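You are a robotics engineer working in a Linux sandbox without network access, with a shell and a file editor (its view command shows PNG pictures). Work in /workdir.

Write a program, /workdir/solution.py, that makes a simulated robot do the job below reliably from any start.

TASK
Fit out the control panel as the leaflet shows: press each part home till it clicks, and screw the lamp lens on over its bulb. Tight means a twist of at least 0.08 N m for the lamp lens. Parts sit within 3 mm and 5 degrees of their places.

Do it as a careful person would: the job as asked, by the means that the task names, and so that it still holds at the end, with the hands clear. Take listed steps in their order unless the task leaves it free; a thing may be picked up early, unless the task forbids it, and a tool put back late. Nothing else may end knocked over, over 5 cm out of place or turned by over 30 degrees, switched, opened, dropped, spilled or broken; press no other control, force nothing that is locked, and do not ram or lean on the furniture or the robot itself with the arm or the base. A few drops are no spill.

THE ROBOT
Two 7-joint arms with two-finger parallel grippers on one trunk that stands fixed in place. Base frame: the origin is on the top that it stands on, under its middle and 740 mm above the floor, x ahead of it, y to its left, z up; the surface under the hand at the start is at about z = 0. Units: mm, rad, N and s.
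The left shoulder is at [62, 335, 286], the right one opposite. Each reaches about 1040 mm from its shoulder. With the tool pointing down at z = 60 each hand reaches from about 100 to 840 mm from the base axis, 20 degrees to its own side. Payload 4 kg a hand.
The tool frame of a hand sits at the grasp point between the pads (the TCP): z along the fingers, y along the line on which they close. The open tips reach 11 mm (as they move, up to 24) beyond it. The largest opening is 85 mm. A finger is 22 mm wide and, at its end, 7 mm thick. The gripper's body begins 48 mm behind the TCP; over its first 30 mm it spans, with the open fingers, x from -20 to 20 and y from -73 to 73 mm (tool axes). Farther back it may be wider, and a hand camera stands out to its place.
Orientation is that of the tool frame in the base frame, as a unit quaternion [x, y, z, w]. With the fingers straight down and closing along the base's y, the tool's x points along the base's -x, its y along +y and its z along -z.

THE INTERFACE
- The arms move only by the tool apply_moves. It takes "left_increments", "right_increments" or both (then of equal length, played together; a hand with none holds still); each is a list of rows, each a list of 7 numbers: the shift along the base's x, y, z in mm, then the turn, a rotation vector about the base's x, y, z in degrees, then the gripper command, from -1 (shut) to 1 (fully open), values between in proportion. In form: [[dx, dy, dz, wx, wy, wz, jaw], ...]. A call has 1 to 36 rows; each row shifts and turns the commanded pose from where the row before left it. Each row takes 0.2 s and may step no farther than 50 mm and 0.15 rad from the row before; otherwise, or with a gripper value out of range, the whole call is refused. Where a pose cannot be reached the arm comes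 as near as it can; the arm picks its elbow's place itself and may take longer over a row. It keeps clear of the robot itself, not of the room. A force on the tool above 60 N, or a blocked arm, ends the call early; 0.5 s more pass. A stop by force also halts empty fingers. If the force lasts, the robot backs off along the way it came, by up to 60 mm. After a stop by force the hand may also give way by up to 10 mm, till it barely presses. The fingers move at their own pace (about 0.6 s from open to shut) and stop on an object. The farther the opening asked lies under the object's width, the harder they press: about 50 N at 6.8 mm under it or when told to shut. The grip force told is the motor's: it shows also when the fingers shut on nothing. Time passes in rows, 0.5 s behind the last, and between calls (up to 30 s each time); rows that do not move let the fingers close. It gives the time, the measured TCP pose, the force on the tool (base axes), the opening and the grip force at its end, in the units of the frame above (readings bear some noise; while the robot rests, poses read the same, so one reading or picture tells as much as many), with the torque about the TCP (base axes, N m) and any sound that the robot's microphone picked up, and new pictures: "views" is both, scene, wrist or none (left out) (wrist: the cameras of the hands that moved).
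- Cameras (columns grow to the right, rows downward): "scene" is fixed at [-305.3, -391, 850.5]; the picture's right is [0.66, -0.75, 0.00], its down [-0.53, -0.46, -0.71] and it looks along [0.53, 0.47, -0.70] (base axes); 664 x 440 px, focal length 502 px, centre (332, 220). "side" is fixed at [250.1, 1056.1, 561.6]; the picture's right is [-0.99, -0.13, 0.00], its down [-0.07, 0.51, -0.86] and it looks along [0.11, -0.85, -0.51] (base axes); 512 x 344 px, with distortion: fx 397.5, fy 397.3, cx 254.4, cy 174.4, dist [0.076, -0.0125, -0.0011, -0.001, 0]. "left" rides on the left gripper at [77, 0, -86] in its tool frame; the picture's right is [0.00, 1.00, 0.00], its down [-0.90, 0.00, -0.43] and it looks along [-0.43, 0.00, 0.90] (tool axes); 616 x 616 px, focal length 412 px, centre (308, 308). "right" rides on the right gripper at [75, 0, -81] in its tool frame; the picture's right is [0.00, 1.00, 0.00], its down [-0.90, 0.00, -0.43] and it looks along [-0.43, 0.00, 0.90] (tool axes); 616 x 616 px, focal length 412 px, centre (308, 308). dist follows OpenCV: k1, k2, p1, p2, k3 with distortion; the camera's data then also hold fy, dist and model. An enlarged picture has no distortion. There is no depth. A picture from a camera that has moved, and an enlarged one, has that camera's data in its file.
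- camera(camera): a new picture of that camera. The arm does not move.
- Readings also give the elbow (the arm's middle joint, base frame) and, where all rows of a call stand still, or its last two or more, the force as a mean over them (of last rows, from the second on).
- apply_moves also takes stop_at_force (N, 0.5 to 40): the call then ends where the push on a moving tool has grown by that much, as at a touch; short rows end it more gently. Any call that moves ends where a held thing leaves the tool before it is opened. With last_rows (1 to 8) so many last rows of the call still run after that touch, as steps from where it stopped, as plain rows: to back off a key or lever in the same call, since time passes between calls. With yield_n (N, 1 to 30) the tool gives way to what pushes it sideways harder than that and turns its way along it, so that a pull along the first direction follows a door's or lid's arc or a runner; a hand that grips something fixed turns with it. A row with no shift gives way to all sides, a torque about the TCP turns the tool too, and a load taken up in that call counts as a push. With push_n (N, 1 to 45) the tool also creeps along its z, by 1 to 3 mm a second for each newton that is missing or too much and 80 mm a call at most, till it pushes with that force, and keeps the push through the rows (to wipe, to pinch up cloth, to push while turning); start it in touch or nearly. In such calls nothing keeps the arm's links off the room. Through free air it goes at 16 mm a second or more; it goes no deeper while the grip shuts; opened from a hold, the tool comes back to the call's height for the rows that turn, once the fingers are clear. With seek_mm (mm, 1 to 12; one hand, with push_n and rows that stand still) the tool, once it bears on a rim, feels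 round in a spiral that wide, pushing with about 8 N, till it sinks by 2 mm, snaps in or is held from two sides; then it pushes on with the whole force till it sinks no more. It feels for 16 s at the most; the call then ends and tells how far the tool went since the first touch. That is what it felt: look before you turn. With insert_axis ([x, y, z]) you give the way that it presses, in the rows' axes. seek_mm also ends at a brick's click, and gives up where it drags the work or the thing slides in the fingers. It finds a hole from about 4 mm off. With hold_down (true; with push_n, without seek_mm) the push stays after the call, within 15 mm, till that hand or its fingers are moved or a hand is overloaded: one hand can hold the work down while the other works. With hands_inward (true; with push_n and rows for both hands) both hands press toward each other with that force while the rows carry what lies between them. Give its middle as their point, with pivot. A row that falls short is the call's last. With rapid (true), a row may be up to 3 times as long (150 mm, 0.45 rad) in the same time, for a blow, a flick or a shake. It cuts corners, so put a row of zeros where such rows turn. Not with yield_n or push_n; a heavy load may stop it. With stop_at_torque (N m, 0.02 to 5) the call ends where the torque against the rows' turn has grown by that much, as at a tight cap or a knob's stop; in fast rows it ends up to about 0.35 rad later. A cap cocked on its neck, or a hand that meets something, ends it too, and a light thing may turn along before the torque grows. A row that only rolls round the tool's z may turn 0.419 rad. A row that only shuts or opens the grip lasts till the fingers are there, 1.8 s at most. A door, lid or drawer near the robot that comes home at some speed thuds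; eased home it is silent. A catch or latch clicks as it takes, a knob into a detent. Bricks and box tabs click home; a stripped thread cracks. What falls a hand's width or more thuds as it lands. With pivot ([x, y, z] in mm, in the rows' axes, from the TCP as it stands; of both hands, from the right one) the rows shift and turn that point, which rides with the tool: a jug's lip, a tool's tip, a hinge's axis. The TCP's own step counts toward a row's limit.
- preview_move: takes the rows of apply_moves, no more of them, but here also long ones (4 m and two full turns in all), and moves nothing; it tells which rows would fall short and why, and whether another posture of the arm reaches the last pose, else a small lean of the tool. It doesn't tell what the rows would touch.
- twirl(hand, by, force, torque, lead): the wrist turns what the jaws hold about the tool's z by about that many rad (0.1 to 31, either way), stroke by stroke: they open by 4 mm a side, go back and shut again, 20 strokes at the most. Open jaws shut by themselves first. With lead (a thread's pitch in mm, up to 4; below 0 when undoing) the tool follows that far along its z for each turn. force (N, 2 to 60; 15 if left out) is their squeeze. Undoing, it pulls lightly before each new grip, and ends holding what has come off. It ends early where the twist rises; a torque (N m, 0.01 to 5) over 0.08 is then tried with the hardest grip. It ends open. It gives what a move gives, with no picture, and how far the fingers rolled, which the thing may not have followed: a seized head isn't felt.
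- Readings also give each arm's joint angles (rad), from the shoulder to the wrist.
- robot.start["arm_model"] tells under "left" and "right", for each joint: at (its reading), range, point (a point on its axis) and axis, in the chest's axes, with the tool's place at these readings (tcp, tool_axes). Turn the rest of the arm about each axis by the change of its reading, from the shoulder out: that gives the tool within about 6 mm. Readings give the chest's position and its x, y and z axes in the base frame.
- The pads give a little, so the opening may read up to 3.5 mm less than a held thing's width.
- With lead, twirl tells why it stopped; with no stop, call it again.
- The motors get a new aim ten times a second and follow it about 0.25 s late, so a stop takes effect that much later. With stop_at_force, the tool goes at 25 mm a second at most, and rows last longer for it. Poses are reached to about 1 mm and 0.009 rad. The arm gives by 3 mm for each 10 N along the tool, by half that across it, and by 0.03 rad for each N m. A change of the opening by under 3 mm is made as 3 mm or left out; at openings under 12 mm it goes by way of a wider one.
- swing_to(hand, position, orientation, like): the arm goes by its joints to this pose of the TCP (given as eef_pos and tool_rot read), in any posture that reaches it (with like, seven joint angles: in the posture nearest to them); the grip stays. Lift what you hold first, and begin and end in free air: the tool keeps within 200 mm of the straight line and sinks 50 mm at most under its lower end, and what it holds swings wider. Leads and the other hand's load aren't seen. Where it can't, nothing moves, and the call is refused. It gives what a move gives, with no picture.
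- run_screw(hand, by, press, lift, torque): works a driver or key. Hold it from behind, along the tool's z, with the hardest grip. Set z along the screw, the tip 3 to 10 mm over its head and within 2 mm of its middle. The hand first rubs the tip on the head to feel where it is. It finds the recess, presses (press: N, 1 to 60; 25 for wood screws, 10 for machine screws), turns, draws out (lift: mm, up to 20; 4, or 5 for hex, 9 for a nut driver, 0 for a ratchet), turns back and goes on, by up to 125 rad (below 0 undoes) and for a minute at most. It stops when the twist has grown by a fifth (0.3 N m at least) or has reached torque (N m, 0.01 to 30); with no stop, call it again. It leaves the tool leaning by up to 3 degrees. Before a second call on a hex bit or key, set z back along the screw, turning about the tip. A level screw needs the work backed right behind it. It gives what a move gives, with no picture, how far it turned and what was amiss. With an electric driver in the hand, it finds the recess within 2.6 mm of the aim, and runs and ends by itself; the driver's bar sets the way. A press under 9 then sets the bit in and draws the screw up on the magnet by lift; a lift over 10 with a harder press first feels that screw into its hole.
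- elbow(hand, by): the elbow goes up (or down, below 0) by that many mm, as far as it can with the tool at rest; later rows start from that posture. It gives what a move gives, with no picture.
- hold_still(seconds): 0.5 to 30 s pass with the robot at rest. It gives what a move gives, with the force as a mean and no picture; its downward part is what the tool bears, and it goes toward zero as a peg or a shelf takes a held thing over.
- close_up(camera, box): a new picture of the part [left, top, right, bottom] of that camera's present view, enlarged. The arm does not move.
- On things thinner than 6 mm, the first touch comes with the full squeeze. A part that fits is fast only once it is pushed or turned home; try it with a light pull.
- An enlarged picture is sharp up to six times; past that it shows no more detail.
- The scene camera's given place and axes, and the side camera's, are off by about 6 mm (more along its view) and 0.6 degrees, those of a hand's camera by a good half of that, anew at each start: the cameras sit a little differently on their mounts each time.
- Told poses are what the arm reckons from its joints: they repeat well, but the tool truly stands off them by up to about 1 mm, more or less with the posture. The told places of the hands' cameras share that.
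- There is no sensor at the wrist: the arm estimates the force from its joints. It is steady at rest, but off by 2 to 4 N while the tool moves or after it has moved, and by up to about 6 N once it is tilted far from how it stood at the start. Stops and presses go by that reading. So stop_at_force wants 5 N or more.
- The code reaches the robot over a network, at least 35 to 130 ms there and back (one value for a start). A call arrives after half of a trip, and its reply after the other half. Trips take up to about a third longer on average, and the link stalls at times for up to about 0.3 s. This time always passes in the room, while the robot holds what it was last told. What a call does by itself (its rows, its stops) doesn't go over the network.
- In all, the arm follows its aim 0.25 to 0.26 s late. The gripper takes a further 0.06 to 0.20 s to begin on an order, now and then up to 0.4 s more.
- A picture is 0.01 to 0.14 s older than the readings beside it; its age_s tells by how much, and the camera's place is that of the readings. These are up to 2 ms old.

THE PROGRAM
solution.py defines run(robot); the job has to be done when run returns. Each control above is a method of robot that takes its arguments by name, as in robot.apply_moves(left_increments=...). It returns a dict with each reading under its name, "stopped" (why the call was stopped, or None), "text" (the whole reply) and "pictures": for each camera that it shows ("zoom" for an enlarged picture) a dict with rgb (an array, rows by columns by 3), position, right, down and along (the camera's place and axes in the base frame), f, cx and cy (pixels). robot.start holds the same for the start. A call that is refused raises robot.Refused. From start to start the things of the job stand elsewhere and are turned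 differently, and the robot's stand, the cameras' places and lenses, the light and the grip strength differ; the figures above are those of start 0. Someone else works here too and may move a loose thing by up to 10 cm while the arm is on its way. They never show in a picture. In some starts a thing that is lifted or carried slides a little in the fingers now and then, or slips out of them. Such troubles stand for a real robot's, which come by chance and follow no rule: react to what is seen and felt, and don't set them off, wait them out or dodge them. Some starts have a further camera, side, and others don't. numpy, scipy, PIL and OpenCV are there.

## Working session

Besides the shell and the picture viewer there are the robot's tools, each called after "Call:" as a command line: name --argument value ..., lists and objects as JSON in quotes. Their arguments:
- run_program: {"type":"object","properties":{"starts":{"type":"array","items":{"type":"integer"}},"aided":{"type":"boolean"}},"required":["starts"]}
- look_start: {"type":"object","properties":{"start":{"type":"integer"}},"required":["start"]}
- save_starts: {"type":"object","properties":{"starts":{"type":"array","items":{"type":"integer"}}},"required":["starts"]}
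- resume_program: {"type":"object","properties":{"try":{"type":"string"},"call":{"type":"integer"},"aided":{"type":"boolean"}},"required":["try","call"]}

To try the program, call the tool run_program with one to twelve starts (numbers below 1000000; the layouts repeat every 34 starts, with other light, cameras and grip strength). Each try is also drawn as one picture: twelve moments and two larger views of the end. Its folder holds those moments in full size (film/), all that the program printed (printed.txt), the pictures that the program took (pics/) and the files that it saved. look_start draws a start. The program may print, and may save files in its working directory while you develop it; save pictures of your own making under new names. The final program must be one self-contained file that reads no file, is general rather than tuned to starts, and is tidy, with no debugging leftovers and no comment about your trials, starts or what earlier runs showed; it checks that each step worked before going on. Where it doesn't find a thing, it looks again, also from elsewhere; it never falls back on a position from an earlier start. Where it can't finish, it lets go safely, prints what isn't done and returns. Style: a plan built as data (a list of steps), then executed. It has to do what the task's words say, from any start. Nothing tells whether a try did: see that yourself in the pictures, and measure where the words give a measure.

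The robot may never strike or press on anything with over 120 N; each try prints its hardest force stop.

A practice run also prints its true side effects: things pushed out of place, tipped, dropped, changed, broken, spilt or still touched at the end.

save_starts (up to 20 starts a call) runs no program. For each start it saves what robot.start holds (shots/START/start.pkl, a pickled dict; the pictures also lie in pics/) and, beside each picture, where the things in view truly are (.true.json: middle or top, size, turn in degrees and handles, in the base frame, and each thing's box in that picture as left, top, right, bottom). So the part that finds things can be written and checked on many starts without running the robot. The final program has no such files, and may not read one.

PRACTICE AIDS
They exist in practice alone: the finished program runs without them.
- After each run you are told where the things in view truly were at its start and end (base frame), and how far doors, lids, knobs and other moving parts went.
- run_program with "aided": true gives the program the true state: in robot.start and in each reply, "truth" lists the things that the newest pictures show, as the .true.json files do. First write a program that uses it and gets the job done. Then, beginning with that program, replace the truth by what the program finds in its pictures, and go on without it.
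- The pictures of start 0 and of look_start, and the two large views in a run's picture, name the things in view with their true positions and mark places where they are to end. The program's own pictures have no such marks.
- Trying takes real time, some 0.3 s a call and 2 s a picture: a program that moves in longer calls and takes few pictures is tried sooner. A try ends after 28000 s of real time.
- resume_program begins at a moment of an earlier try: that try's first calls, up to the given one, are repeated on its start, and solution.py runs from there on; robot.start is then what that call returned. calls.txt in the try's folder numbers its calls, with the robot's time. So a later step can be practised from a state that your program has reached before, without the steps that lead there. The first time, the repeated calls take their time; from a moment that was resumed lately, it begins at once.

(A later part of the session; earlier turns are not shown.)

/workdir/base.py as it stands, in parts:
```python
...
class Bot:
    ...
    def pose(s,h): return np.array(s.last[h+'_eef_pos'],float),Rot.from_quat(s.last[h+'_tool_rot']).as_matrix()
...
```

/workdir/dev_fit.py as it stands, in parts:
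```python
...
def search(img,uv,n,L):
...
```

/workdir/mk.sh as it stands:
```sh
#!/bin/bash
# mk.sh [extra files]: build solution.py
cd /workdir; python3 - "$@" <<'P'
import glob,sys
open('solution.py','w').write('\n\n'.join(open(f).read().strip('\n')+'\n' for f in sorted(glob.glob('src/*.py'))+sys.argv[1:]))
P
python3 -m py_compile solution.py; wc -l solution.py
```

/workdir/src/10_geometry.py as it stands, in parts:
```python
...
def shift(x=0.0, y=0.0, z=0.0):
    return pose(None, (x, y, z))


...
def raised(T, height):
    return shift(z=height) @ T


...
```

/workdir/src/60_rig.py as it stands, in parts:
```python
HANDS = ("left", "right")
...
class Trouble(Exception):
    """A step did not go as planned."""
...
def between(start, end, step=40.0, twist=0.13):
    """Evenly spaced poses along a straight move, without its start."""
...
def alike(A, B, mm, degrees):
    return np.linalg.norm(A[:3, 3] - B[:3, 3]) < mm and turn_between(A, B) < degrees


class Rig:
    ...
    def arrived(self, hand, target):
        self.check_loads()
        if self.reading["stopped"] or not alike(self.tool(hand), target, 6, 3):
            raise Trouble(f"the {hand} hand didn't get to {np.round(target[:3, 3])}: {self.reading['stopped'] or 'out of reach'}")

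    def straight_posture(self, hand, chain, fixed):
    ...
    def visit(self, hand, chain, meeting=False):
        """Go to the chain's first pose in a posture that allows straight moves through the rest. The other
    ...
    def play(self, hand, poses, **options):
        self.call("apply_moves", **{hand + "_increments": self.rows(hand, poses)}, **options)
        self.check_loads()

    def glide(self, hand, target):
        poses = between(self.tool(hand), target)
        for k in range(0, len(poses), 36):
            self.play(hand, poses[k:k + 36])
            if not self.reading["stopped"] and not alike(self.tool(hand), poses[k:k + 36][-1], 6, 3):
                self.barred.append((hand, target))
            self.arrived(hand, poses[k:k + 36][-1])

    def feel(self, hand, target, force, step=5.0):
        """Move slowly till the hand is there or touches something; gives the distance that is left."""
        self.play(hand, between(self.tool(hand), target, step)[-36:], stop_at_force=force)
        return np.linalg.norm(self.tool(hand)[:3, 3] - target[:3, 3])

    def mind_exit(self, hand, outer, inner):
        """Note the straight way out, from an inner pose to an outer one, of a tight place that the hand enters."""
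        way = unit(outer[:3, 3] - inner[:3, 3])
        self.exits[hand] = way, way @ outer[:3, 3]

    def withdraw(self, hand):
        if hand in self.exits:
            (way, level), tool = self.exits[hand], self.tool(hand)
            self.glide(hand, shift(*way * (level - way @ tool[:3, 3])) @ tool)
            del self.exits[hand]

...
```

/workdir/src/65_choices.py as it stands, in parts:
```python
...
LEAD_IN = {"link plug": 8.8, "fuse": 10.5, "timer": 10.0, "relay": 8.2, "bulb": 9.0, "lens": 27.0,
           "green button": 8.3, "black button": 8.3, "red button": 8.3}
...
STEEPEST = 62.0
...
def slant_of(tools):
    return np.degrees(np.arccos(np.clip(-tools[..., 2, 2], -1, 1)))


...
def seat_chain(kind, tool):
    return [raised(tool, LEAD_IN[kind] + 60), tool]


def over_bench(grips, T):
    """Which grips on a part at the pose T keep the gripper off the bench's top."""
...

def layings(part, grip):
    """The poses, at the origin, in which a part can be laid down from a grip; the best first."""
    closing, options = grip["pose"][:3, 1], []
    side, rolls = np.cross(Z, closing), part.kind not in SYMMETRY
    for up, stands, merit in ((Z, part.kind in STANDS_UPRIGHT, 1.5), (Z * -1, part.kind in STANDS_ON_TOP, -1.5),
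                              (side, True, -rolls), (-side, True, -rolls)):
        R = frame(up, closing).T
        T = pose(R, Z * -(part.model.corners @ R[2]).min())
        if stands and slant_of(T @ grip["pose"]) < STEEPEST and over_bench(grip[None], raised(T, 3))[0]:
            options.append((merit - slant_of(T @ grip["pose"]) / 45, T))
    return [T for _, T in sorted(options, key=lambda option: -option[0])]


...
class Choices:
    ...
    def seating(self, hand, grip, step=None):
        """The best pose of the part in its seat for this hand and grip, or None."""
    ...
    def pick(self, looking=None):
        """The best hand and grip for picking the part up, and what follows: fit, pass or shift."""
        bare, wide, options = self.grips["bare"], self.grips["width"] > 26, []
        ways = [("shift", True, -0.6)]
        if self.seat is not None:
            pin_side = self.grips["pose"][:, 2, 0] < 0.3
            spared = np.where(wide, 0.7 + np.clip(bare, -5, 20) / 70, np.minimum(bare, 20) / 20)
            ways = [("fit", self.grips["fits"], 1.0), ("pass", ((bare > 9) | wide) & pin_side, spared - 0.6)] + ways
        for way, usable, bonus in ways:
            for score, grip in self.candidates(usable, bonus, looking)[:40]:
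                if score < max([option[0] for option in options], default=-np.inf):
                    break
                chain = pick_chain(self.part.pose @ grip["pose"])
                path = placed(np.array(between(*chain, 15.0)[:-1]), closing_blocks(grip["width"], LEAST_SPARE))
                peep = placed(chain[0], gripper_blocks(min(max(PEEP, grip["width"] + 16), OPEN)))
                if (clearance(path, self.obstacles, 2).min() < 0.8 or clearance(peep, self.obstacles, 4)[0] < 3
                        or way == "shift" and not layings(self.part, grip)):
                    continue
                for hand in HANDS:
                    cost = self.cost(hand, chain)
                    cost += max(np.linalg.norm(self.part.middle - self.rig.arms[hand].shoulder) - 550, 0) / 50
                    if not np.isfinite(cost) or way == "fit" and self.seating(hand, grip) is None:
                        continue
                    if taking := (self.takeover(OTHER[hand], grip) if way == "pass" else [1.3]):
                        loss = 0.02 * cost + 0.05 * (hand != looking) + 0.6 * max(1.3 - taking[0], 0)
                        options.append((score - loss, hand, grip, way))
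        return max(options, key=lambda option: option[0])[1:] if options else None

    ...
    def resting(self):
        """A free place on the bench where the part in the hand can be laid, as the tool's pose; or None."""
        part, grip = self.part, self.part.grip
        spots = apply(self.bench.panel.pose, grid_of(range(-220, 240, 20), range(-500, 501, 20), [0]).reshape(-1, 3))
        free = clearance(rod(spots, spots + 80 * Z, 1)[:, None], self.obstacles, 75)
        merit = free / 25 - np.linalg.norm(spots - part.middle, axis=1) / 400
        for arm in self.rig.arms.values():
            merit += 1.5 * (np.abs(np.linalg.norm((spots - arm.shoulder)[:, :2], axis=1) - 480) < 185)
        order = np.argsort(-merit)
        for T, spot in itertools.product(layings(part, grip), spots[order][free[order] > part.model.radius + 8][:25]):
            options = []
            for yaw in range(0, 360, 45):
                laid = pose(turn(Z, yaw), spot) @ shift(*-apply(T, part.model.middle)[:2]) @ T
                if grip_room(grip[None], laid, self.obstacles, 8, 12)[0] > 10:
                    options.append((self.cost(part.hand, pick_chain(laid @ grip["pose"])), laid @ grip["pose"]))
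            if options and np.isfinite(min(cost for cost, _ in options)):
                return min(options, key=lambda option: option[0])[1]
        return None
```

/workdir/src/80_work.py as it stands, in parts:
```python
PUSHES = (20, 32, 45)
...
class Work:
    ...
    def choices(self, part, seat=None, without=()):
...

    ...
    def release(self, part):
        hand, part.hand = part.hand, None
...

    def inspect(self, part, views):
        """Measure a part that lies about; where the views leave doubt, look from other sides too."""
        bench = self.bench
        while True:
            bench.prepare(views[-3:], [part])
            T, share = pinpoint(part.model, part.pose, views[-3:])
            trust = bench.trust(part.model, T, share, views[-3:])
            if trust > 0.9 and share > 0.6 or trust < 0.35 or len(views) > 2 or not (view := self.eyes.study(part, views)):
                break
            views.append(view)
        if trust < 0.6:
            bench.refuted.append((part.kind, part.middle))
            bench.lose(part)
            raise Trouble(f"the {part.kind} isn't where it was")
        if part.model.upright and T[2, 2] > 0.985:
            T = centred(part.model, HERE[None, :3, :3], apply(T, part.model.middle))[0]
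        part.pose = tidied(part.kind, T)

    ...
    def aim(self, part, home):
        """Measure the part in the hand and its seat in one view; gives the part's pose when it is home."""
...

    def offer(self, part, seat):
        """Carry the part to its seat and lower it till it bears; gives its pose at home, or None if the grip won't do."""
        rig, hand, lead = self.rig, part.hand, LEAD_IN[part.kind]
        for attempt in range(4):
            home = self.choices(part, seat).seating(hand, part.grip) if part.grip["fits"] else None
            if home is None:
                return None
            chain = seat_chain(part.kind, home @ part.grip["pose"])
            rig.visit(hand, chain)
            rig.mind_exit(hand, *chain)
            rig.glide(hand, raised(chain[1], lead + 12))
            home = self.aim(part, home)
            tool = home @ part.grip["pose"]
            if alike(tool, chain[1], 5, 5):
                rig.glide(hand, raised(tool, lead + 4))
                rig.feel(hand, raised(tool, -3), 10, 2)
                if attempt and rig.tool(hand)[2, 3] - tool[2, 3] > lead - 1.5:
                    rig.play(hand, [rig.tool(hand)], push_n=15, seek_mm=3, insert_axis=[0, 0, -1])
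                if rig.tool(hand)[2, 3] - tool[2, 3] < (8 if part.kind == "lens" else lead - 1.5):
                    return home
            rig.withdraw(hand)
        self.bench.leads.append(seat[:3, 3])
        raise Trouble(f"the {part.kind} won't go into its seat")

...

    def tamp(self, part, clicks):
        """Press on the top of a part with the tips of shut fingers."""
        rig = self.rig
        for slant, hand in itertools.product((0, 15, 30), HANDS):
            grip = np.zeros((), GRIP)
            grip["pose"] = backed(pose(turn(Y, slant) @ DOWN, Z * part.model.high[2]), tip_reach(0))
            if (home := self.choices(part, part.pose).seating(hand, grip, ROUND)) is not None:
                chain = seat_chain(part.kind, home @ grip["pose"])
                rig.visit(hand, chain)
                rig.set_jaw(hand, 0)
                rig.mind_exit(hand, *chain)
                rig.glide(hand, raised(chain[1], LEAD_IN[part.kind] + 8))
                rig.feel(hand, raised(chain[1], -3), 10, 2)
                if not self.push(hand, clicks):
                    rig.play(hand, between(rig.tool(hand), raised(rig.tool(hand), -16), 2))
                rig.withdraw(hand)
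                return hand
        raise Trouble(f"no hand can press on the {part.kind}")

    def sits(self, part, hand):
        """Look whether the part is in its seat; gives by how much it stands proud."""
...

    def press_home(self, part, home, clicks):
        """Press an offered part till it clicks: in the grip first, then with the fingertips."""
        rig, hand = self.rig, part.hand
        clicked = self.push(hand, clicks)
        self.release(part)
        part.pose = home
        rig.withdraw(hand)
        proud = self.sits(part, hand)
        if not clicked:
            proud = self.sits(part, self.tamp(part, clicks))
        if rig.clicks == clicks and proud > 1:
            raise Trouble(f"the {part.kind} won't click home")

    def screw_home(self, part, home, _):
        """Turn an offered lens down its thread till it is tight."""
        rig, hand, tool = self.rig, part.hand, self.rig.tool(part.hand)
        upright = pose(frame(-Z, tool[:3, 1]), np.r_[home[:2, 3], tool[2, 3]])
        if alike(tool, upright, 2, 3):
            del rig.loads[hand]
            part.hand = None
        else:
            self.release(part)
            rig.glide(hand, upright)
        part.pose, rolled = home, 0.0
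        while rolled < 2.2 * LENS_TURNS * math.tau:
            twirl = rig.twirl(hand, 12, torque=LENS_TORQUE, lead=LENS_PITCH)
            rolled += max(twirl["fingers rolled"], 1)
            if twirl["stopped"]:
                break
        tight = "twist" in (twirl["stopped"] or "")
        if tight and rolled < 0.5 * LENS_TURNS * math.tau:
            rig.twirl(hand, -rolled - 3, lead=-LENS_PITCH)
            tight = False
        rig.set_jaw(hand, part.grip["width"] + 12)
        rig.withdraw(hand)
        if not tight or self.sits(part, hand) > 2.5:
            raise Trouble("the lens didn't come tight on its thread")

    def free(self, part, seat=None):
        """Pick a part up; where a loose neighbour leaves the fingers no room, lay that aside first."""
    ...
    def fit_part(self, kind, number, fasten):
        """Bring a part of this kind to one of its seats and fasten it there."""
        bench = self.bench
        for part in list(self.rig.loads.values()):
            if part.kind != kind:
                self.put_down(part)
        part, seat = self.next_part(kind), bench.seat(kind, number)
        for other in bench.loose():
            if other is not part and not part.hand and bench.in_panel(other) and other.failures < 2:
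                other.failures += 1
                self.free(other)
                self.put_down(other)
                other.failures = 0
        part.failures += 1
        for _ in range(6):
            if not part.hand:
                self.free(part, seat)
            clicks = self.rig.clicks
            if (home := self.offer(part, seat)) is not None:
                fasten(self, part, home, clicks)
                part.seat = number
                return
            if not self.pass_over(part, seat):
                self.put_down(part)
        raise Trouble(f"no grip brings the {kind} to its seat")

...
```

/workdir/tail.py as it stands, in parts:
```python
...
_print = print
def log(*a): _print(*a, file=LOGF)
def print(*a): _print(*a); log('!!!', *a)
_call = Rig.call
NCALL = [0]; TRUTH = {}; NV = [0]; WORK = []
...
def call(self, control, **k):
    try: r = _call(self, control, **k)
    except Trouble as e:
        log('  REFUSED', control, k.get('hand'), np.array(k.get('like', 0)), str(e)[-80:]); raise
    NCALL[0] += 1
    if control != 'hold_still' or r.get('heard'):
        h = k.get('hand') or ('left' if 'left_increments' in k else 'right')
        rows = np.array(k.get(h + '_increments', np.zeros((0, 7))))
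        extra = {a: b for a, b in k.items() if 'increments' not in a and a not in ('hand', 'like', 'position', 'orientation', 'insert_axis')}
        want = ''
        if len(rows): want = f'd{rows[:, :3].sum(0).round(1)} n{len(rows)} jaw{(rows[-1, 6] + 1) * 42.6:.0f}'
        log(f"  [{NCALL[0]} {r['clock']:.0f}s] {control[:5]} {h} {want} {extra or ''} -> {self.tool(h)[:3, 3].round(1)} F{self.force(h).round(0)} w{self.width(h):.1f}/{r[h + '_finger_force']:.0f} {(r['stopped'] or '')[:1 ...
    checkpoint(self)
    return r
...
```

```bash
cd /workdir && grep -n "=====\|snap\|pop'\|thud\|stops so far" runs/016_start0/log.txt | cut -c1-200 | grep -v "'stops so far', '[0-9]*, the" | head -90
```

```text
1:===== survey the bench cpu 5 call 0
57:===== press in link plug 1 of 2 cpu 37 call 72
100:  [110 229s] apply right d[0. 0. 0.] n8 jaw0 {'push_n': 20} -> [386.9 131.2  53.4] F[-5. -7. 20.] w14.0/50  [('heard', 'snap')]
126:  [136 278s] apply left d[-11.7 -34.4  59.1] n2 jaw0  -> [372.5  88.4 114.6] F[-1.  1.  1.] w14.0/50  [('heard', 'pop')]
171:  [176 361s] apply left d[0. 0. 0.] n8 jaw0 {'push_n': 20} -> [387.5 132.   51.8] F[-4.  5. 17.] w14.0/49  [('heard', 'snap')]
202:  [207 426s] apply left d[ -0.8 -33.6  61. ] n2 jaw0  -> [387.5  91.2 115.7] F[-1.  2.  2.] w14.0/50  [('heard', 'pop')]
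234:  [233 485s] apply left d[0. 0. 0.] n8 jaw0 {'push_n': 20} -> [388.6 145.1  53.8] F[-4.  6. 15.] w14.0/50  [('heard', 'snap')]
240:===== press in link plug 2 of 2 cpu 63 call 238
264:  [257 528s] apply left d[0. 0. 0.] n8 jaw0 {'push_n': 20} -> [388.2  72.3  53.5] F[-1.  1. 19.] w14.0/49  [('heard', 'snap')]
936:  [1153 2073s] apply right d[-0.2  3.1 69.6] n2 jaw0  -> [386.7  66.6 122.7] F[ 3.  2. -2.] w14.0/50  [('heard', 'pop')]
944:  [1160 2082s] apply right d[0. 0. 0.] n8 jaw0 {'push_n': 20} -> [387.9  61.8  53.4] F[-4. -4. 20.] w14.0/50  [('heard', 'snap')]
968:  [1184 2124s] apply right d[ 7.8 -2.3 70.8] n2 jaw0  -> [397.8  57.1 122.6] F[ 3.  3. -1.] w14.0/50  [('heard', 'pop')]
976:  [1191 2132s] apply right d[0. 0. 0.] n8 jaw0 {'push_n': 20} -> [388.   60.9  52.1] F[-3. -5. 19.] w14.0/50  [('heard', 'snap')]
1000:  [1215 2185s] apply right d[-8.2  2.6 68.5] n2 jaw0  -> [379.4  64.5 123. ] F[ 2.  2. -2.] w14.0/50  [('heard', 'pop')]
1008:  [1222 2194s] apply right d[0. 0. 0.] n8 jaw0 {'push_n': 20} -> [387.5  61.6  54.4] F[-2. -5. 20.] w14.0/50  [('heard', 'snap')]
1013:===== press in fuse 1 of 3 cpu 266 call 1226
1046:  [1255 2248s] apply left d[0. 0. 0.] n8 jaw0 {'push_n': 20} -> [389.2 304.6  64.5] F[-6.  0. 20.] w18.0/50  [('heard', 'snap')]
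1052:===== press in fuse 2 of 3 cpu 270 call 1260
1089:  [1293 2316s] apply left d[0. 0. 0.] n8 jaw0 {'push_n': 32} -> [389.1 252.6  63.9] F[-9.  0. 32.] w18.0/49  [('heard', 'snap')]
1116:  [1320 2370s] apply left d[34.4  0.9 60.8] n2 jaw0  -> [430.6 252.7 125.8] F[-2.  0. -1.] w18.0/50  [('heard', 'pop')]
1163:  [1362 2465s] apply right d[0. 0. 0.] n8 jaw0 {'push_n': 20} -> [386.9 253.4  64.9] F[-2. -4. 15.] w18.0/50  [('heard', 'snap')]
1188:  [1387 2522s] apply left d[32.7  1.6 61.5] n2 jaw0  -> [427.6 255.6 129.3] F[-1.  1. -1.] w18.0/50  [('heard', 'pop')]
1238:  [1430 2607s] apply left d[0. 0. 0.] n8 jaw0 {'push_n': 32} -> [389.4 252.7  63.9] F[-7.  2. 31.] w18.0/49  [('heard', 'snap')]
1262:  [1454 2657s] apply left d[34.8  0.1 61.4] n2 jaw0  -> [430.2 251.5 127.5] F[-2.  1. -1.] w18.0/50  [('heard', 'pop')]
1307:  [1494 2741s] apply right d[0. 0. 0.] n8 jaw0 {'push_n': 32} -> [388.2 252.9  65.5] F[ -5. -10.  32.] w18.0/50  [('heard', 'snap')]
1332:  [1519 2802s] apply left d[34.4 -0.5 61.1] n2 jaw0  -> [431.1 250.2 127. ] F[-2.  1. -0.] w18.0/50  [('heard', 'pop')]
1375:  [1557 2876s] apply left d[0. 0. 0.] n8 jaw0 {'push_n': 32} -> [388.5 252.3  64.3] F[-8.  2. 30.] w18.0/50  [('heard', 'snap')]
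1399:  [1581 2928s] apply left d[35.1  0.1 61.9] n2 jaw0  -> [430.7 252.1 127.8] F[-2.  0. -0.] w18.0/49  [('heard', 'pop')]
1442:  [1619 3003s] apply right d[0. 0. 0.] n8 jaw0 {'push_n': 32} -> [388.7 252.8  65.1] F[ -4. -13.  31.] w18.0/50  [('heard', 'snap')]
1468:  [1645 3063s] apply left d[34.3  0.1 60.6] n2 jaw0  -> [430.6 252.4 127.4] F[-2. -0. -0.] w18.0/50  [('heard', 'pop')]
1510:  [1682 3136s] apply left d[0. 0. 0.] n8 jaw0 {'push_n': 32} -> [387.6 252.5  64.8] F[-7.  1. 30.] w18.0/50  [('heard', 'snap')]
1534:  [1706 3182s] apply left d[34.  -0.1 60.3] n2 jaw0  -> [430.9 251.4 127.2] F[-2. -1.  1.] w18.0/50  [('heard', 'pop')]
1581:  [1748 3263s] apply right d[0. 0. 0.] n8 jaw0 {'push_n': 32} -> [388.2 253.1  64.8] F[ -2. -10.  32.] w18.0/49  [('heard', 'snap')]
1586:===== press in fuse 3 of 3 cpu 399 call 1752
1607:  [1773 3317s] apply left d[34.8  0.2 61.6] n2 jaw0  -> [430.7 252.1 127.1] F[-2. -1. -0.] w18.0/50  [('heard', 'pop')]
1650:  [1811 3390s] apply left d[0. 0. 0.] n8 jaw0 {'push_n': 32} -> [391.3 200.4  65.9] F[-5.  4. 33.] w18.0/50  [('heard', 'snap')]
1674:  [1835 3434s] apply left d[34.6  0.1 61.2] n2 jaw0  -> [430.9 199.7 126.9] F[ 0.  2. -1.] w18.0/50  [('heard', 'pop')]
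1719:  [1875 3519s] apply right d[0. 0. 0.] n8 jaw0 {'push_n': 32} -> [388.7 201.   65.9] F[ -6. -10.  32.] w18.0/50  [('heard', 'snap')]
1745:  [1901 3576s] apply left d[33.8  0.2 60. ] n2 jaw0  -> [428.8 199.8 126.8] F[-1. -0. -0.] w18.0/50  [('heard', 'pop')]
1787:  [1938 3642s] apply left d[0. 0. 0.] n8 jaw0 {'push_n': 32} -> [389.9 200.8  64.8] F[-8.  4. 33.] w18.0/50  [('heard', 'snap')]
1811:  [1962 3689s] apply left d[34.6  0.1 61.2] n2 jaw0  -> [431.2 199.9 126.4] F[-2.  1.  1.] w18.0/50  [('heard', 'pop')]
1858:  [2003 3772s] apply right d[0. 0. 0.] n8 jaw0 {'push_n': 32} -> [388.7 201.   64.8] F[ -3. -11.  31.] w18.0/50  [('heard', 'snap')]
1883:  [2028 3824s] apply left d[34.4  0.1 60.8] n2 jaw0  -> [430.3 200.9 127.4] F[-1.  1.  0.] w18.0/50  [('heard', 'pop')]
1930:  [2069 3908s] apply left d[0. 0. 0.] n8 jaw0 {'push_n': 32} -> [388.7 200.6  65.4] F[-7.  2. 33.] w18.0/50  [('heard', 'snap')]
1954:  [2093 3953s] apply left d[34.6  0.2 61.1] n2 jaw0  -> [430.8 200.7 127.6] F[-3.  1. -1.] w18.0/50  [('heard', 'pop')]
1999:  [2133 4035s] apply right d[0. 0. 0.] n8 jaw0 {'push_n': 32} -> [388.2 201.4  65.1] F[ -4. -11.  31.] w18.0/50  [('heard', 'snap')]
2025:  [2159 4091s] apply left d[34.6  0.1 61. ] n2 jaw0  -> [431.6 200.4 126.6] F[-2.  1. -1.] w18.0/50  [('heard', 'pop')]
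2076:  [2203 4173s] apply left d[0. 0. 0.] n8 jaw0 {'push_n': 45} -> [387.  200.2  64.6] F[-9.  5. 45.] w18.0/49  [('heard', 'snap')]
2100:  [2227 4220s] apply left d[34.   0.1 60.2] n2 jaw0  -> [430.7 200.7 127.3] F[-2.  1. -2.] w18.0/50  [('heard', 'pop')]
2146:  [2268 4301s] apply right d[0. 0. 0.] n8 jaw0 {'push_n': 32} -> [387.7 200.9  65.2] F[-6. -9. 30.] w18.0/50  [('heard', 'snap')]
2151:===== press in timer 1 of 1 cpu 508 call 2272
2173:  [2294 4359s] apply left d[34.4 -0.  60.8] n2 jaw0  -> [429.6 199.8 128.1] F[0. 0. 1.] w18.0/49  [('heard', 'pop')]
2215:  [2331 4432s] apply right d[0. 0. 0.] n8 jaw0 {'push_n': 32} -> [310.2  96.   67.2] F[-5. -5. 27.] w43.9/49  [('heard', 'snap')]
2229:  [2343 4452s] apply right d[ 0.4  0.2 70. ] n2 jaw0  -> [310.8  95.5 134.4] F[ 1.  3. -5.] w43.9/50  [('heard', 'pop')]
2238:  [2351 4464s] apply right d[0. 0. 0.] n8 jaw0 {'push_n': 32} -> [310.4  96.   63.4] F[-5. -7. 33.] w43.9/50  [('heard', 'snap')]
2252:  [2363 4485s] apply right d[ 0.3  0.2 70.3] n2 jaw0  -> [310.4  95.2 133.6] F[ 2.  2. -4.] w43.9/49  [('heard', 'pop')]
2261:  [2371 4496s] apply right d[0. 0. 0.] n8 jaw0 {'push_n': 32} -> [311.2  95.9  63.5] F[-6. -6. 33.] w43.9/50  [('heard', 'snap')]
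2275:  [2383 4517s] apply right d[ 0.2  0.2 70. ] n2 jaw0  -> [310.5  94.9 133.9] F[ 2.  2. -5.] w43.9/50  [('heard', 'pop')]
2284:  [2391 4528s] apply right d[0. 0. 0.] n8 jaw0 {'push_n': 32} -> [310.2  95.9  63.5] F[-4. -6. 31.] w43.9/50  [('heard', 'snap')]
2298:  [2403 4550s] apply right d[ 0.3  0.2 70.5] n2 jaw0  -> [308.9  94.7 134.1] F[ 2.  3. -3.] w43.9/49  [('heard', 'pop')]
2307:  [2411 4561s] apply right d[0. 0. 0.] n8 jaw0 {'push_n': 32} -> [308.9  95.8  63.1] F[-4. -6. 31.] w43.9/50  [('heard', 'snap')]
2321:  [2423 4582s] apply right d[ 0.4  0.2 70.1] n2 jaw0  -> [310.5  95.5 133.6] F[ 2.  2. -4.] w43.9/50  [('heard', 'pop')]
2330:  [2431 4593s] apply right d[0. 0. 0.] n8 jaw0 {'push_n': 32} -> [310.9  96.   63.7] F[-4. -6. 32.] w43.9/50  [('heard', 'snap')]
2344:  [2443 4614s] apply right d[ 0.6  0.2 70.7] n2 jaw0  -> [310.5  95.4 133.5] F[ 2.  2. -4.] w43.9/49  [('heard', 'pop')]
2353:  [2451 4626s] apply right d[0. 0. 0.] n8 jaw0 {'push_n': 32} -> [310.7  96.   63.1] F[-5. -6. 30.] w43.9/50  [('heard', 'snap')]
2367:  [2463 4646s] apply right d[ 0.5  0.1 69.9] n2 jaw0  -> [310.6  95.4 134. ] F[ 3.  2. -5.] w43.9/50  [('heard', 'pop')]
2376:  [2471 4658s] apply right d[0. 0. 0.] n8 jaw0 {'push_n': 32} -> [310.   96.   63.4] F[-6. -8. 32.] w43.9/50  [('heard', 'snap')]
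2381:===== press in relay 1 of 3 cpu 564 call 2475
2422:  [2510 4722s] apply left d[0. 0. 0.] n8 jaw0 {'push_n': 32} -> [309.5 305.   68. ] F[-5.  1. 32.] w22.0/50  [('heard', 'snap')]
2437:  [2523 4742s] apply left d[-0.1 -0.  71. ] n2 jaw0  -> [310.1 304.  125.7] F[-1.  1. -0.] w22.0/49  [('heard', 'pop')]
2483:  [2562 4817s] apply left d[0. 0. 0.] n8 jaw0 {'push_n': 32} -> [310.4 304.8  68. ] F[-4.  2. 30.] w22.0/50  [('heard', 'snap')]
2498:  [2575 4838s] apply left d[ 0.1 -0.1 70.4] n2 jaw0  -> [310.3 304.2 124.5] F[-0.  1.  0.] w28.1/50  [('heard', 'pop')]
2524:  [2597 4877s] apply left d[0. 0. 0.] n8 jaw0 {'push_n': 32} -> [310.1 304.6  63.8] F[-4.  3. 32.] w28.1/50  [('heard', 'snap')]
2539:  [2610 4897s] apply left d[ 0.2 -1.1 70.5] n2 jaw0  -> [310.9 303.3 132.3] F[-1.  1. -1.] w28.1/50  [('heard', 'pop')]
2566:  [2633 4946s] apply left d[0. 0. 0.] n8 jaw0 {'push_n': 32} -> [310.3 304.4  52. ] F[-4.  3. 34.] w28.1/50  [('heard', 'snap')]
2581:  [2646 4964s] apply left d[-0.1 -0.8 69.9] n2 jaw0  -> [310.4 302.8 125.3] F[-0.  0.  0.] w28.1/49  [('heard', 'pop')]
2607:  [2668 5002s] apply left d[0. 0. 0.] n8 jaw0 {'push_n': 32} -> [310.  304.7  55.8] F[-6.  4. 29.] w22.0/50  [('heard', 'snap')]
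2622:  [2681 5022s] apply left d[-0.4 -0.1 70.4] n2 jaw0  -> [309.7 304.  129.1] F[-0. -0. -1.] w22.0/50  [('heard', 'pop')]
2649:  [2704 5063s] apply left d[0. 0. 0.] n8 jaw0 {'push_n': 32} -> [310.1 304.7  52.7] F[-6.  4. 31.] w28.1/51  [('heard', 'snap')]
2664:  [2717 5082s] apply left d[-0.  -0.7 70.3] n2 jaw0  -> [310.8 303.  137. ] F[-1.  0. -0.] w28.1/50  [('heard', 'pop')]
2691:  [2740 5122s] apply left d[0. 0. 0.] n8 jaw0 {'push_n': 32} -> [309.9 304.6  52.7] F[-3.  6. 30.] w28.1/50  [('heard', 'snap')]
2706:  [2753 5141s] apply left d[-0.2 -0.6 70.5] n2 jaw0  -> [310.  304.9 124.8] F[-0.  0. -0.] w28.1/50  [('heard', 'pop')]
2733:  [2776 5182s] apply left d[0. 0. 0.] n8 jaw0 {'push_n': 32} -> [310.1 305.5  56.3] F[-4.  4. 32.] w28.1/50  [('heard', 'snap')]
2738:===== press in relay 2 of 3 cpu 600 call 2780
2749:  [2789 5200s] apply left d[-0.4 17.5 68.8] n2 jaw0  -> [311.3 325.8 128. ] F[-0.  0. -0.] w28.1/50  [('heard', 'pop')]
2776:  [2812 5241s] apply left d[0. 0. 0.] n8 jaw0 {'push_n': 32} -> [309.8 248.5  58.8] F[-5.  1. 32.] w22.0/51  [('heard', 'snap')]
2791:  [2825 5259s] apply left d[-0.6 -0.1 70.1] n2 jaw0  -> [309.2 248.2 127.8] F[-1.  1.  0.] w22.0/50  [('heard', 'pop')]
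2817:  [2847 5296s] apply left d[0. 0. 0.] n8 jaw0 {'push_n': 32} -> [310.7 248.1  52.8] F[-5.  3. 30.] w22.0/50  [('heard', 'snap')]
2832:  [2860 5314s] apply left d[ 0.  -0.2 70.4] n2 jaw0  -> [310.8 246.9 136.7] F[-1. -1. -1.] w22.0/50  [('heard', 'pop')]
2858:  [2882 5352s] apply left d[0. 0. 0.] n8 jaw0 {'push_n': 32} -> [311.3 248.6  60.8] F[-4.  2. 32.] w22.0/50  [('heard', 'snap')]
```

```bash
cd /workdir && grep -h '!!!' runs/016_start0/log.txt | sed -E 's/\[[^]]*\]//g; s/[0-9]+ of [0-9]//' | cut -c1-150 | sort | uniq -c | sort -rn | head -30; python3 - <<'P'
import re
L=open('/workdir/runs/016_start0/log.txt').read().split('\n')
step=''
out=[]
for i,l in enumerate(L):
    if l.startswith('====='): step=l[15:30]
    if "'snap'" in l:
        # find aim
        j=i
        while 'aim ' not in L[j]: j-=1
        home=[float(x) for x in re.search(r'tool \[([^]]*)\]',L[j]).group(1).split()]
        sl=L[j].split('slant')[-1]
        seq=[]
        for k in range(j+2,i+3):
            m=re.search(r"jaw(\d+) (\{.*?\})? ?-> \[([^]]*)\] F\[([^]]*)\]",L[k])
            if m:
                p=[float(x) for x in m.group(3).split()];F=[float(x) for x in m.group(4).split()]
                seq.append(f"{(m.group(2) or '').replace('stop_at_force','t').replace('push_n','p').replace('seek_mm','s').replace(chr(39),'').replace(' ','')}{p[2]-home[2]:.1f}")
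        out.append((L[j].split()[1],sl,' '.join(seq), re.search(r'TRUTH off (\[[^]]*\])',L[j-1]) and re.search(r'TRUTH off (\[[^]]*\])',L[j-1]).group(1)))
import collections
seen=collections.Counter()
for o in out:
    seen[o[0]]+=1
    if seen[o[0]]<=5: print(*o)
print(seen)
P
```

```text
     24 !!! press in relay : the left hand didn't get to : out of reach
      8 !!! press in timer : the right hand didn't get to : out of reach
      8 !!! press in red button : the right hand didn't get to : out of reach
      8 !!! press in green button : the right hand didn't get to : out of reach
      8 !!! press in fuse : the right hand didn't get to : out of reach
      8 !!! press in fuse : the left hand didn't get to : out of reach
      8 !!! press in bulb : the right hand didn't get to : out of reach
      4 !!! press in link plug : the right hand didn't get to : out of reach
      4 !!! press in black button : the fingers find no room at the black button
      3 !!! press in link plug : no link plug is to be seen
      2 !!! press in link plug : the left hand didn't get to : out of reach
      2 !!! press in black button : the black button isn't where it was
      1 !!! press in link plug : the link plug isn't where it was
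      1 !!! press in black button : the left hand didn't get to : out of reach
      1 !!! press in black button : no black button is to be seen
      1 !!! Not done: press in link plug  (the right hand didn't get to : out of reach); press in fuse 2 of 3 (the right hand didn't get to : out of reach); p
link  1 {t:10}7.5 {p:15,s:3}5.5 {p:20}1.5 1.4 58.7 [ 0.5 -0.8 -0.2]
link  1 {t:10}6.6 {p:20}1.3 1.3 63.5 [-0.5 -0.2  0.3]
link  31 {t:10}7.2 {p:20}1.7 1.7 64.2 [0.1 0.2 0.5]
link  30 {t:10}4.7 {p:20}0.7 0.6 63.9 [ 0.3 -1.8 -0.4]
link  0 {t:10}6.3 {p:20}1.9 1.8 59.9 [-0.7  0.5  0.5]
fuse  1 {t:10}3.7 {p:20}-0.5 -0.5 65.0 [ 0.8 -1.  -0.3]
fuse  1 {t:10}6.0 {p:20}4.0 {p:32}-0.2 -0.3 59.8 [ 0.4 -0.4 -0.3]
fuse  1 {t:10}6.7 {p:20}0.4 0.6 59.1 [-0.9 -1.  -0.8]
fuse  1 {t:10}5.6 {p:20}4.3 {p:32}0.0 -0.1 59.0 [ 0.2 -1.2 -0.6]
fuse  1 {t:10}5.7 {p:20}4.2 {p:32}-0.1 -0.3 48.1 [-0.5 -0.4 -0.1]
timer  1 {t:10}7.1 {p:20}5.2 {p:32}0.2 0.2 55.6 [-1.5 -0.9 -1. ]
timer  0 {t:10}6.9 {p:20}5.1 {p:32}-0.1 -0.1 54.7 [-0.8 -0.3 -0.7]
timer  0 {t:10}6.7 {p:20}5.2 {p:32}0.3 0.2 53.6 [-1.  -0.3 -1.5]
timer  1 {t:10}6.9 {p:20}4.9 {p:32}0.1 0.0 52.3 [-0.6 -1.2 -0.4]
timer  1 {t:10}6.9 {p:20}5.2 {p:32}0.4 0.3 54.5 [-0.5 -0.3 -1.2]
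relay  1 {t:10}5.4 {p:20}4.0 {p:32}-0.2 -0.3 59.6 [-0.2 -1.  -0.4]
relay  1 {t:10}6.0 {p:20}4.5 {p:32}-0.1 -0.2 58.5 [ 0.8 -0.  -1.1]
relay  0 {t:10}5.3 {p:20}4.5 {p:32}-0.2 -0.2 58.9 [ 0.1 -0.5 -1.1]
relay  0 {t:10}5.6 {p:20}4.4 {p:32}-0.3 -0.3 57.9 [ 0.5  0.3 -0.8]
relay  1 {t:10}6.2 {p:20}4.2 {p:32}0.2 0.1 60.9 [ 0.3 -0.4 -0.5]
bulb  1 {t:10}3.5 {p:20}3.3 {p:32}2.3 2.0 44.8 [-0.3  0.1  1.1]
bulb  0 {t:10}2.7 {p:20}2.2 {p:32}0.7 0.6 44.7 [-0.2  0.3  1.2]
bulb  1 {t:10}2.8 {p:20}2.2 {p:32}1.2 1.1 45.6 [-0.1 -0.5  1. ]
bulb  0 {t:10}3.0 {p:20}2.3 {p:32}1.2 1.2 44.8 [-0.2 -0.6  1.1]
bulb  0 {t:10}3.0 {p:20}2.4 {p:32}1.0 0.9 46.9 [0.1 0.  0.5]
green  0 {t:10}1.1 {p:20}0.3 0.2 55.7 [-0.5 -0.7 -1. ]
green  0 {t:10}1.2 {p:20}0.0 -0.1 54.0 [-0.7 -0.2 -0.3]
green  1 {t:10}1.5 {p:20}0.3 0.3 54.4 [-0.3 -0.6 -0.3]
green  1 {t:10}1.5 {p:20}0.0 -0.1 55.5 [-1.2 -0.8 -0.4]
green  1 {t:10}1.2 {p:20}0.2 0.2 54.3 [-1.1 -0.8 -0.6]
black  15 {t:10}2.3 {p:20}2.0 {p:32}0.9 0.8 59.4 [ 0.8  0.1 -0.9]
red  15 {t:10}2.1 {p:20}0.8 0.7 58.7 [-0.8 -0.8  0.7]
red  15 {t:10}2.1 {p:20}1.0 0.9 59.5 [-1.5 -0.5  0.4]
red  15 {t:10}1.9 {p:20}0.7 0.6 58.3 [-0.9 -0.4  0.2]
red  1 {t:10}1.9 {p:20}1.1 1.0 57.5 [-0.8 -0.7  0.5]
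red  1 {t:10}1.7 {p:20}0.8 0.8 58.4 [-1.  -0.2  0.5]
Counter({'relay': 24, 'fuse': 17, 'timer': 8, 'bulb': 8, 'green': 8, 'red': 8, 'link': 7, 'black': 1})
```

```bash
cd /workdir && python3 - <<'P'
import re
def sub(f,a,b):
    s=open(f).read(); assert s.count(a)==1,(f,a,s.count(a)); open(f,'w').write(s.replace(a,b))
f='src/60_rig.py'
sub(f,'''        poses = between(self.tool(hand), target)
        for k in range(0, len(poses), 36):
            self.play(hand, poses[k:k + 36])
            if not self.reading["stopped"] and not alike(self.tool(hand), poses[k:k + 36][-1], 6, 3):
                self.barred.append((hand, target))
            self.arrived(hand, poses[k:k + 36][-1])
''','''        for _ in range(2):
            self.play(hand, between(self.tool(hand), target)[:36])
            if self.reading["stopped"] or alike(self.tool(hand), target, 3, 2):
                break
        self.arrived(hand, target)
''')
sub(f,'''        if self.reading["stopped"] or not alike(self.tool(hand), target, 6, 3):
            raise''','''        if self.reading["stopped"] or not alike(self.tool(hand), target, 6, 3):
            self.barred.append((hand, target))
            raise''')
sub(f,'''    def mind_exit(''','''    def press(self, hand, force, **options):
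        """Push straight down with this force for a moment."""
        self.play(hand, [self.tool(hand)] * 8, push_n=force, insert_axis=[0, 0, -1], **options)

    def mind_exit(''')
sub(f,'''        if hand in self.exits:
            (way, level), tool = self.exits[hand], self.tool(hand)
            self.glide(hand, shift(*way * (level - way @ tool[:3, 3])) @ tool)
''','''        """Leave a tight place by its way out; slowly at first, in case something is caught."""
        if hand in self.exits:
            (way, level), tool = self.exits[hand], self.tool(hand)
            length = level - way @ tool[:3, 3]
            if length > 20 and self.feel(hand, shift(*way * 15) @ tool, 25) > 3 and self.reading["stopped"]:
                raise Trouble(f"the {hand} hand is caught")
            self.glide(hand, shift(*way * length) @ tool)
''')
f='src/65_choices.py'
sub(f,'''def layings(part, grip):
    """The poses, at the origin, in which a part can be laid down from a grip; the best first."""''','''def layings(part, grip, steady=True):
    """The poses, at the origin, in which a part can be laid down from a grip; the best first. Unless they
    have to be steady, the last are those from which it will topple."""''')
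sub(f,'''        if stands and slant_of(T @ grip["pose"]) < STEEPEST and over_bench(grip[None], raised(T, 3))[0]:
            options.append((merit - slant_of(T @ grip["pose"]) / 45, T))''','''        if (stands or not steady) and slant_of(T @ grip["pose"]) < STEEPEST and over_bench(grip[None], raised(T, 3))[0]:
            options.append((merit + 9 * stands - slant_of(T @ grip["pose"]) / 45, T))''')
sub(f,'itertools.product(layings(part, grip), spots','itertools.product(layings(part, grip, False), spots')
f='src/80_work.py'
s=open(f).read()
a=s.index('    def offer(');b=s.index('    def tamp(')
s=s[:a]+'''    def offer(self, part, home):
        """Carry the part to its seat and lower it till it bears; gives its measured pose at home."""
        rig, hand, lead = self.rig, part.hand, LEAD_IN[part.kind]
        chain = seat_chain(part.kind, home @ part.grip["pose"])
        rig.visit(hand, chain)
        rig.mind_exit(hand, *chain)
        rig.glide(hand, raised(chain[1], lead + 12))
        home = self.aim(part, home)
        tool = home @ part.grip["pose"]
        if not alike(tool, chain[1], 5, 5):
            raise Trouble(f"the {part.kind} has shifted in the fingers")
        rig.glide(hand, raised(tool, lead + 4))
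        rig.feel(hand, raised(tool, -3), 10, 2)
        if part.failures > 1 and part.pose[2, 3] - home[2, 3] > lead - 1.5:
            rig.press(hand, 15, seek_mm=3)
        return home

    def push(self, hand, clicks, rim=np.inf):
        """Push down ever harder, unless the hand stays above a rim; gives whether there has been a click since that count."""
        rig = self.rig
        for force in PUSHES:
            if rig.clicks == clicks and (force == PUSHES[0] or rig.tool(hand)[2, 3] < rim):
                rig.press(hand, force)
        rig.press(hand, 6)
        return rig.clicks > clicks

'''+s[b:]
a=s.index('    def press_home(');b=s.index('    def screw_home(')
s=s[:a]+'''    def press_home(self, part, home, number):
        """Press a part into its seat till it clicks: in the grip first, then with the fingertips."""
        rig, hand, lead, clicks = self.rig, part.hand, LEAD_IN[part.kind], self.rig.clicks
        home = self.offer(part, home)
        clicked = self.push(hand, clicks, (home @ part.grip["pose"])[2, 3] + lead - 1)
        if not clicked:
            home = self.aim(part, home)
            if not alike(part.pose, raised(home, lead / 2 - 2), lead / 2 + 0.5, 5):
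                raise Trouble(f"the {part.kind} won't go into its seat")
        self.release(part)
        part.pose, part.seat = home, number if clicked else None
        rig.withdraw(hand)
        if not clicked:
            self.sits(part, hand)
            hand = self.tamp(part, clicks)
            if rig.clicks == clicks and self.sits(part, hand) > 1.5:
                raise Trouble(f"the {part.kind} won't click home")
            part.seat = number

'''+s[b:]
open(f,'w').write(s)
sub(f,'''    def screw_home(self, part, home, _):
        """Turn an offered lens down its thread till it is tight."""
        rig, hand, tool = self.rig, part.hand, self.rig.tool(part.hand)
''','''    def screw_home(self, part, home, number):
        """Set the lens on its thread and turn it down till it is tight."""
        home = self.offer(part, home)
        if part.pose[2, 3] - home[2, 3] > 8:
            raise Trouble("the lens won't go over the bulb")
        rig, hand, tool = self.rig, part.hand, self.rig.tool(part.hand)
''')
sub(f,'''            raise Trouble("the lens didn't come tight on its thread")
''','''            raise Trouble("the lens didn't come tight on its thread")
        part.seat = number
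''')
sub(f,'''        bench = self.bench
        for part in list(self.rig.loads.values()):
            if part.kind != kind:''','''        bench = self.bench
        if any((part.kind, part.seat) == (kind, number) for part in bench.parts):
            return None
        for part in list(self.rig.loads.values()):
            if part.kind != kind:''')
sub(f,'''            clicks = self.rig.clicks
            if (home := self.offer(part, seat)) is not None:
                fasten(self, part, home, clicks)
                part.seat = number
                return
''','''            if part.grip["fits"] and (home := self.choices(part, seat).seating(part.hand, part.grip)) is not None:
                return fasten(self, part, home, number)
''')
sub(f,'''        for hand in HANDS:
            rig.withdraw(hand)

    def retire''','''        for hand in HANDS:
            try:
                rig.withdraw(hand)
            except Trouble:
                if hand in rig.loads:
                    self.release(rig.loads[hand])
                rig.withdraw(hand)

    def retire''')
f='tail.py'
sub(f,"def print(*a): _print(*a); log('!!!', *a)","""NT = [0]
def print(*a):
    NT[0] += 1; log('!!!', *a)
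    if a[0].startswith(('Not done', 'The panel')): _print(a[0][:400], '| troubles', NT[0] - 1, 'calls', NCALL[0])""")
sub(f,"    NCALL[0] += 1\n    if control","    NCALL[0] += 1\n    if NCALL[0] > 1400: raise SystemExit('call cap')\n    if control")
P
sed -n '/def over_bench/,$p' /dev/null; cat src/50_vision.py | sed -n '/^def best_poses/,$p'
```

```text
def best_poses(model, poses, views, count):
    return poses[np.argsort(-judge(model, poses, views))[:count]]


def sharpen(model, poses, views, reaches=(2, 1.5, 1, 0.6)):
    """Fit the edges from several poses; gives the fit that explains most, and the share of its edges that show."""
    fits = [fit(model, T, views, reaches, spread_of(3, 8)) for T in poses]
    matched = [(share - 0.4) * sum(len(outline(model, T, view)[0]) for view in views) for T, share in fits]
    return fits[np.argmax(judge(model, np.array([T for T, _ in fits]), views) + 10 * np.array(matched))]


def flipped(model, T, views):
    """The best fit among the turns of a part that leave the bulk of it where it is."""
    turns = [R for R in CUBE_TURNS if np.abs(np.abs(R) @ model.size - model.size).max() < 2.5]
    return sharpen(model, [T @ about(model.middle, R) for R in turns], views, (1.5, 1, 0.6))


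def locate(model, middle, views, guesses=(), breadth=1):
    """The pose of a part that lies about at this place in any attitude, and the share of its edges that show."""
    lying = centred(model, LYING_TURNS, middle)
    lying[:, 2, 3] = -(LYING_TURNS[:, 2] @ model.corners.T).min(1)
    anyhow = centred(model, Rotation.from_quat(RANDOM.normal(size=(900, 4))).as_matrix(), middle)
    seeds = [best_poses(model, poses, views, 20) for poses in (anyhow, lying)]
    poses, _ = climb(model, np.vstack(seeds), views, spread_of(5, 12), 8, 16, keep=0.7 + 0.03 * breadth)
    first, _ = sharpen(model, [*poses[:breadth], *guesses], views, (4, 2.5, 1.5, 1))
    turned = centred(model, first[:3, :3] @ CUBE_TURNS, apply(first, model.middle))
    poses, _ = climb(model, np.vstack([turned, poses]), views, spread_of(2.5, 8), 7, 16, keep=0.75)
    return sharpen(model, [first, *poses[:2 + breadth // 2]], views)


def pinpoint(model, T, views):
    """Like locate, but again and again till the edges fit well or nothing better turns up."""
    start, share, same = T, 0, 0
    for _ in range(6):
        middle = apply(start if share < 0.5 else T, model.middle) + RANDOM.normal(0, 2, 3)
        T, better = flipped(model, locate(model, middle, views, [T], 6)[0], views)
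        same, share = same + 1 if better < share + 0.02 else 0, better
        if share > 0.84 - 0.12 * same:
            break
    return T, share


def track(model, T, views, axes, spread):
    """Follow a part that is expected at the pose T, give or take the spread; gives its pose and share of edges."""
    axes = pose(axes, apply(T, model.middle))
    poses, _ = climb(model, [T] * 6, views, 2 * spread, 8, 24, axes[:3, :3], 0.8)
    fits = [fit(model, T, views, (1.5, 1, 0.7, 0.6), spread, axes, guess) for guess in (T, poses[0])]
    return fits[int(fits[1][1] > fits[0][1] + 0.04)]
```

```bash
cd /workdir && sed -i 's/^Work.aim=.*/Work.aim=lambda self,part,home:home/' dry.py && time python3 dry.py 0 && grep -c . dry/0/log.txt && grep '!!!' dry/0/log.txt | head
```

```text
The panel is fitted out. | troubles 1 calls 392
0 sim 702 calls 392 cpu 33
460
!!! press in relay 3 of 3: the right hand finds no way to [141.   5.  97.]
!!! The panel is fitted out.
real	0m32.320s
user	0m32.957s
sys	0m0.332s
```

```bash
cd /workdir
./mk.sh tail.py
```

```text
2361 solution.py
```

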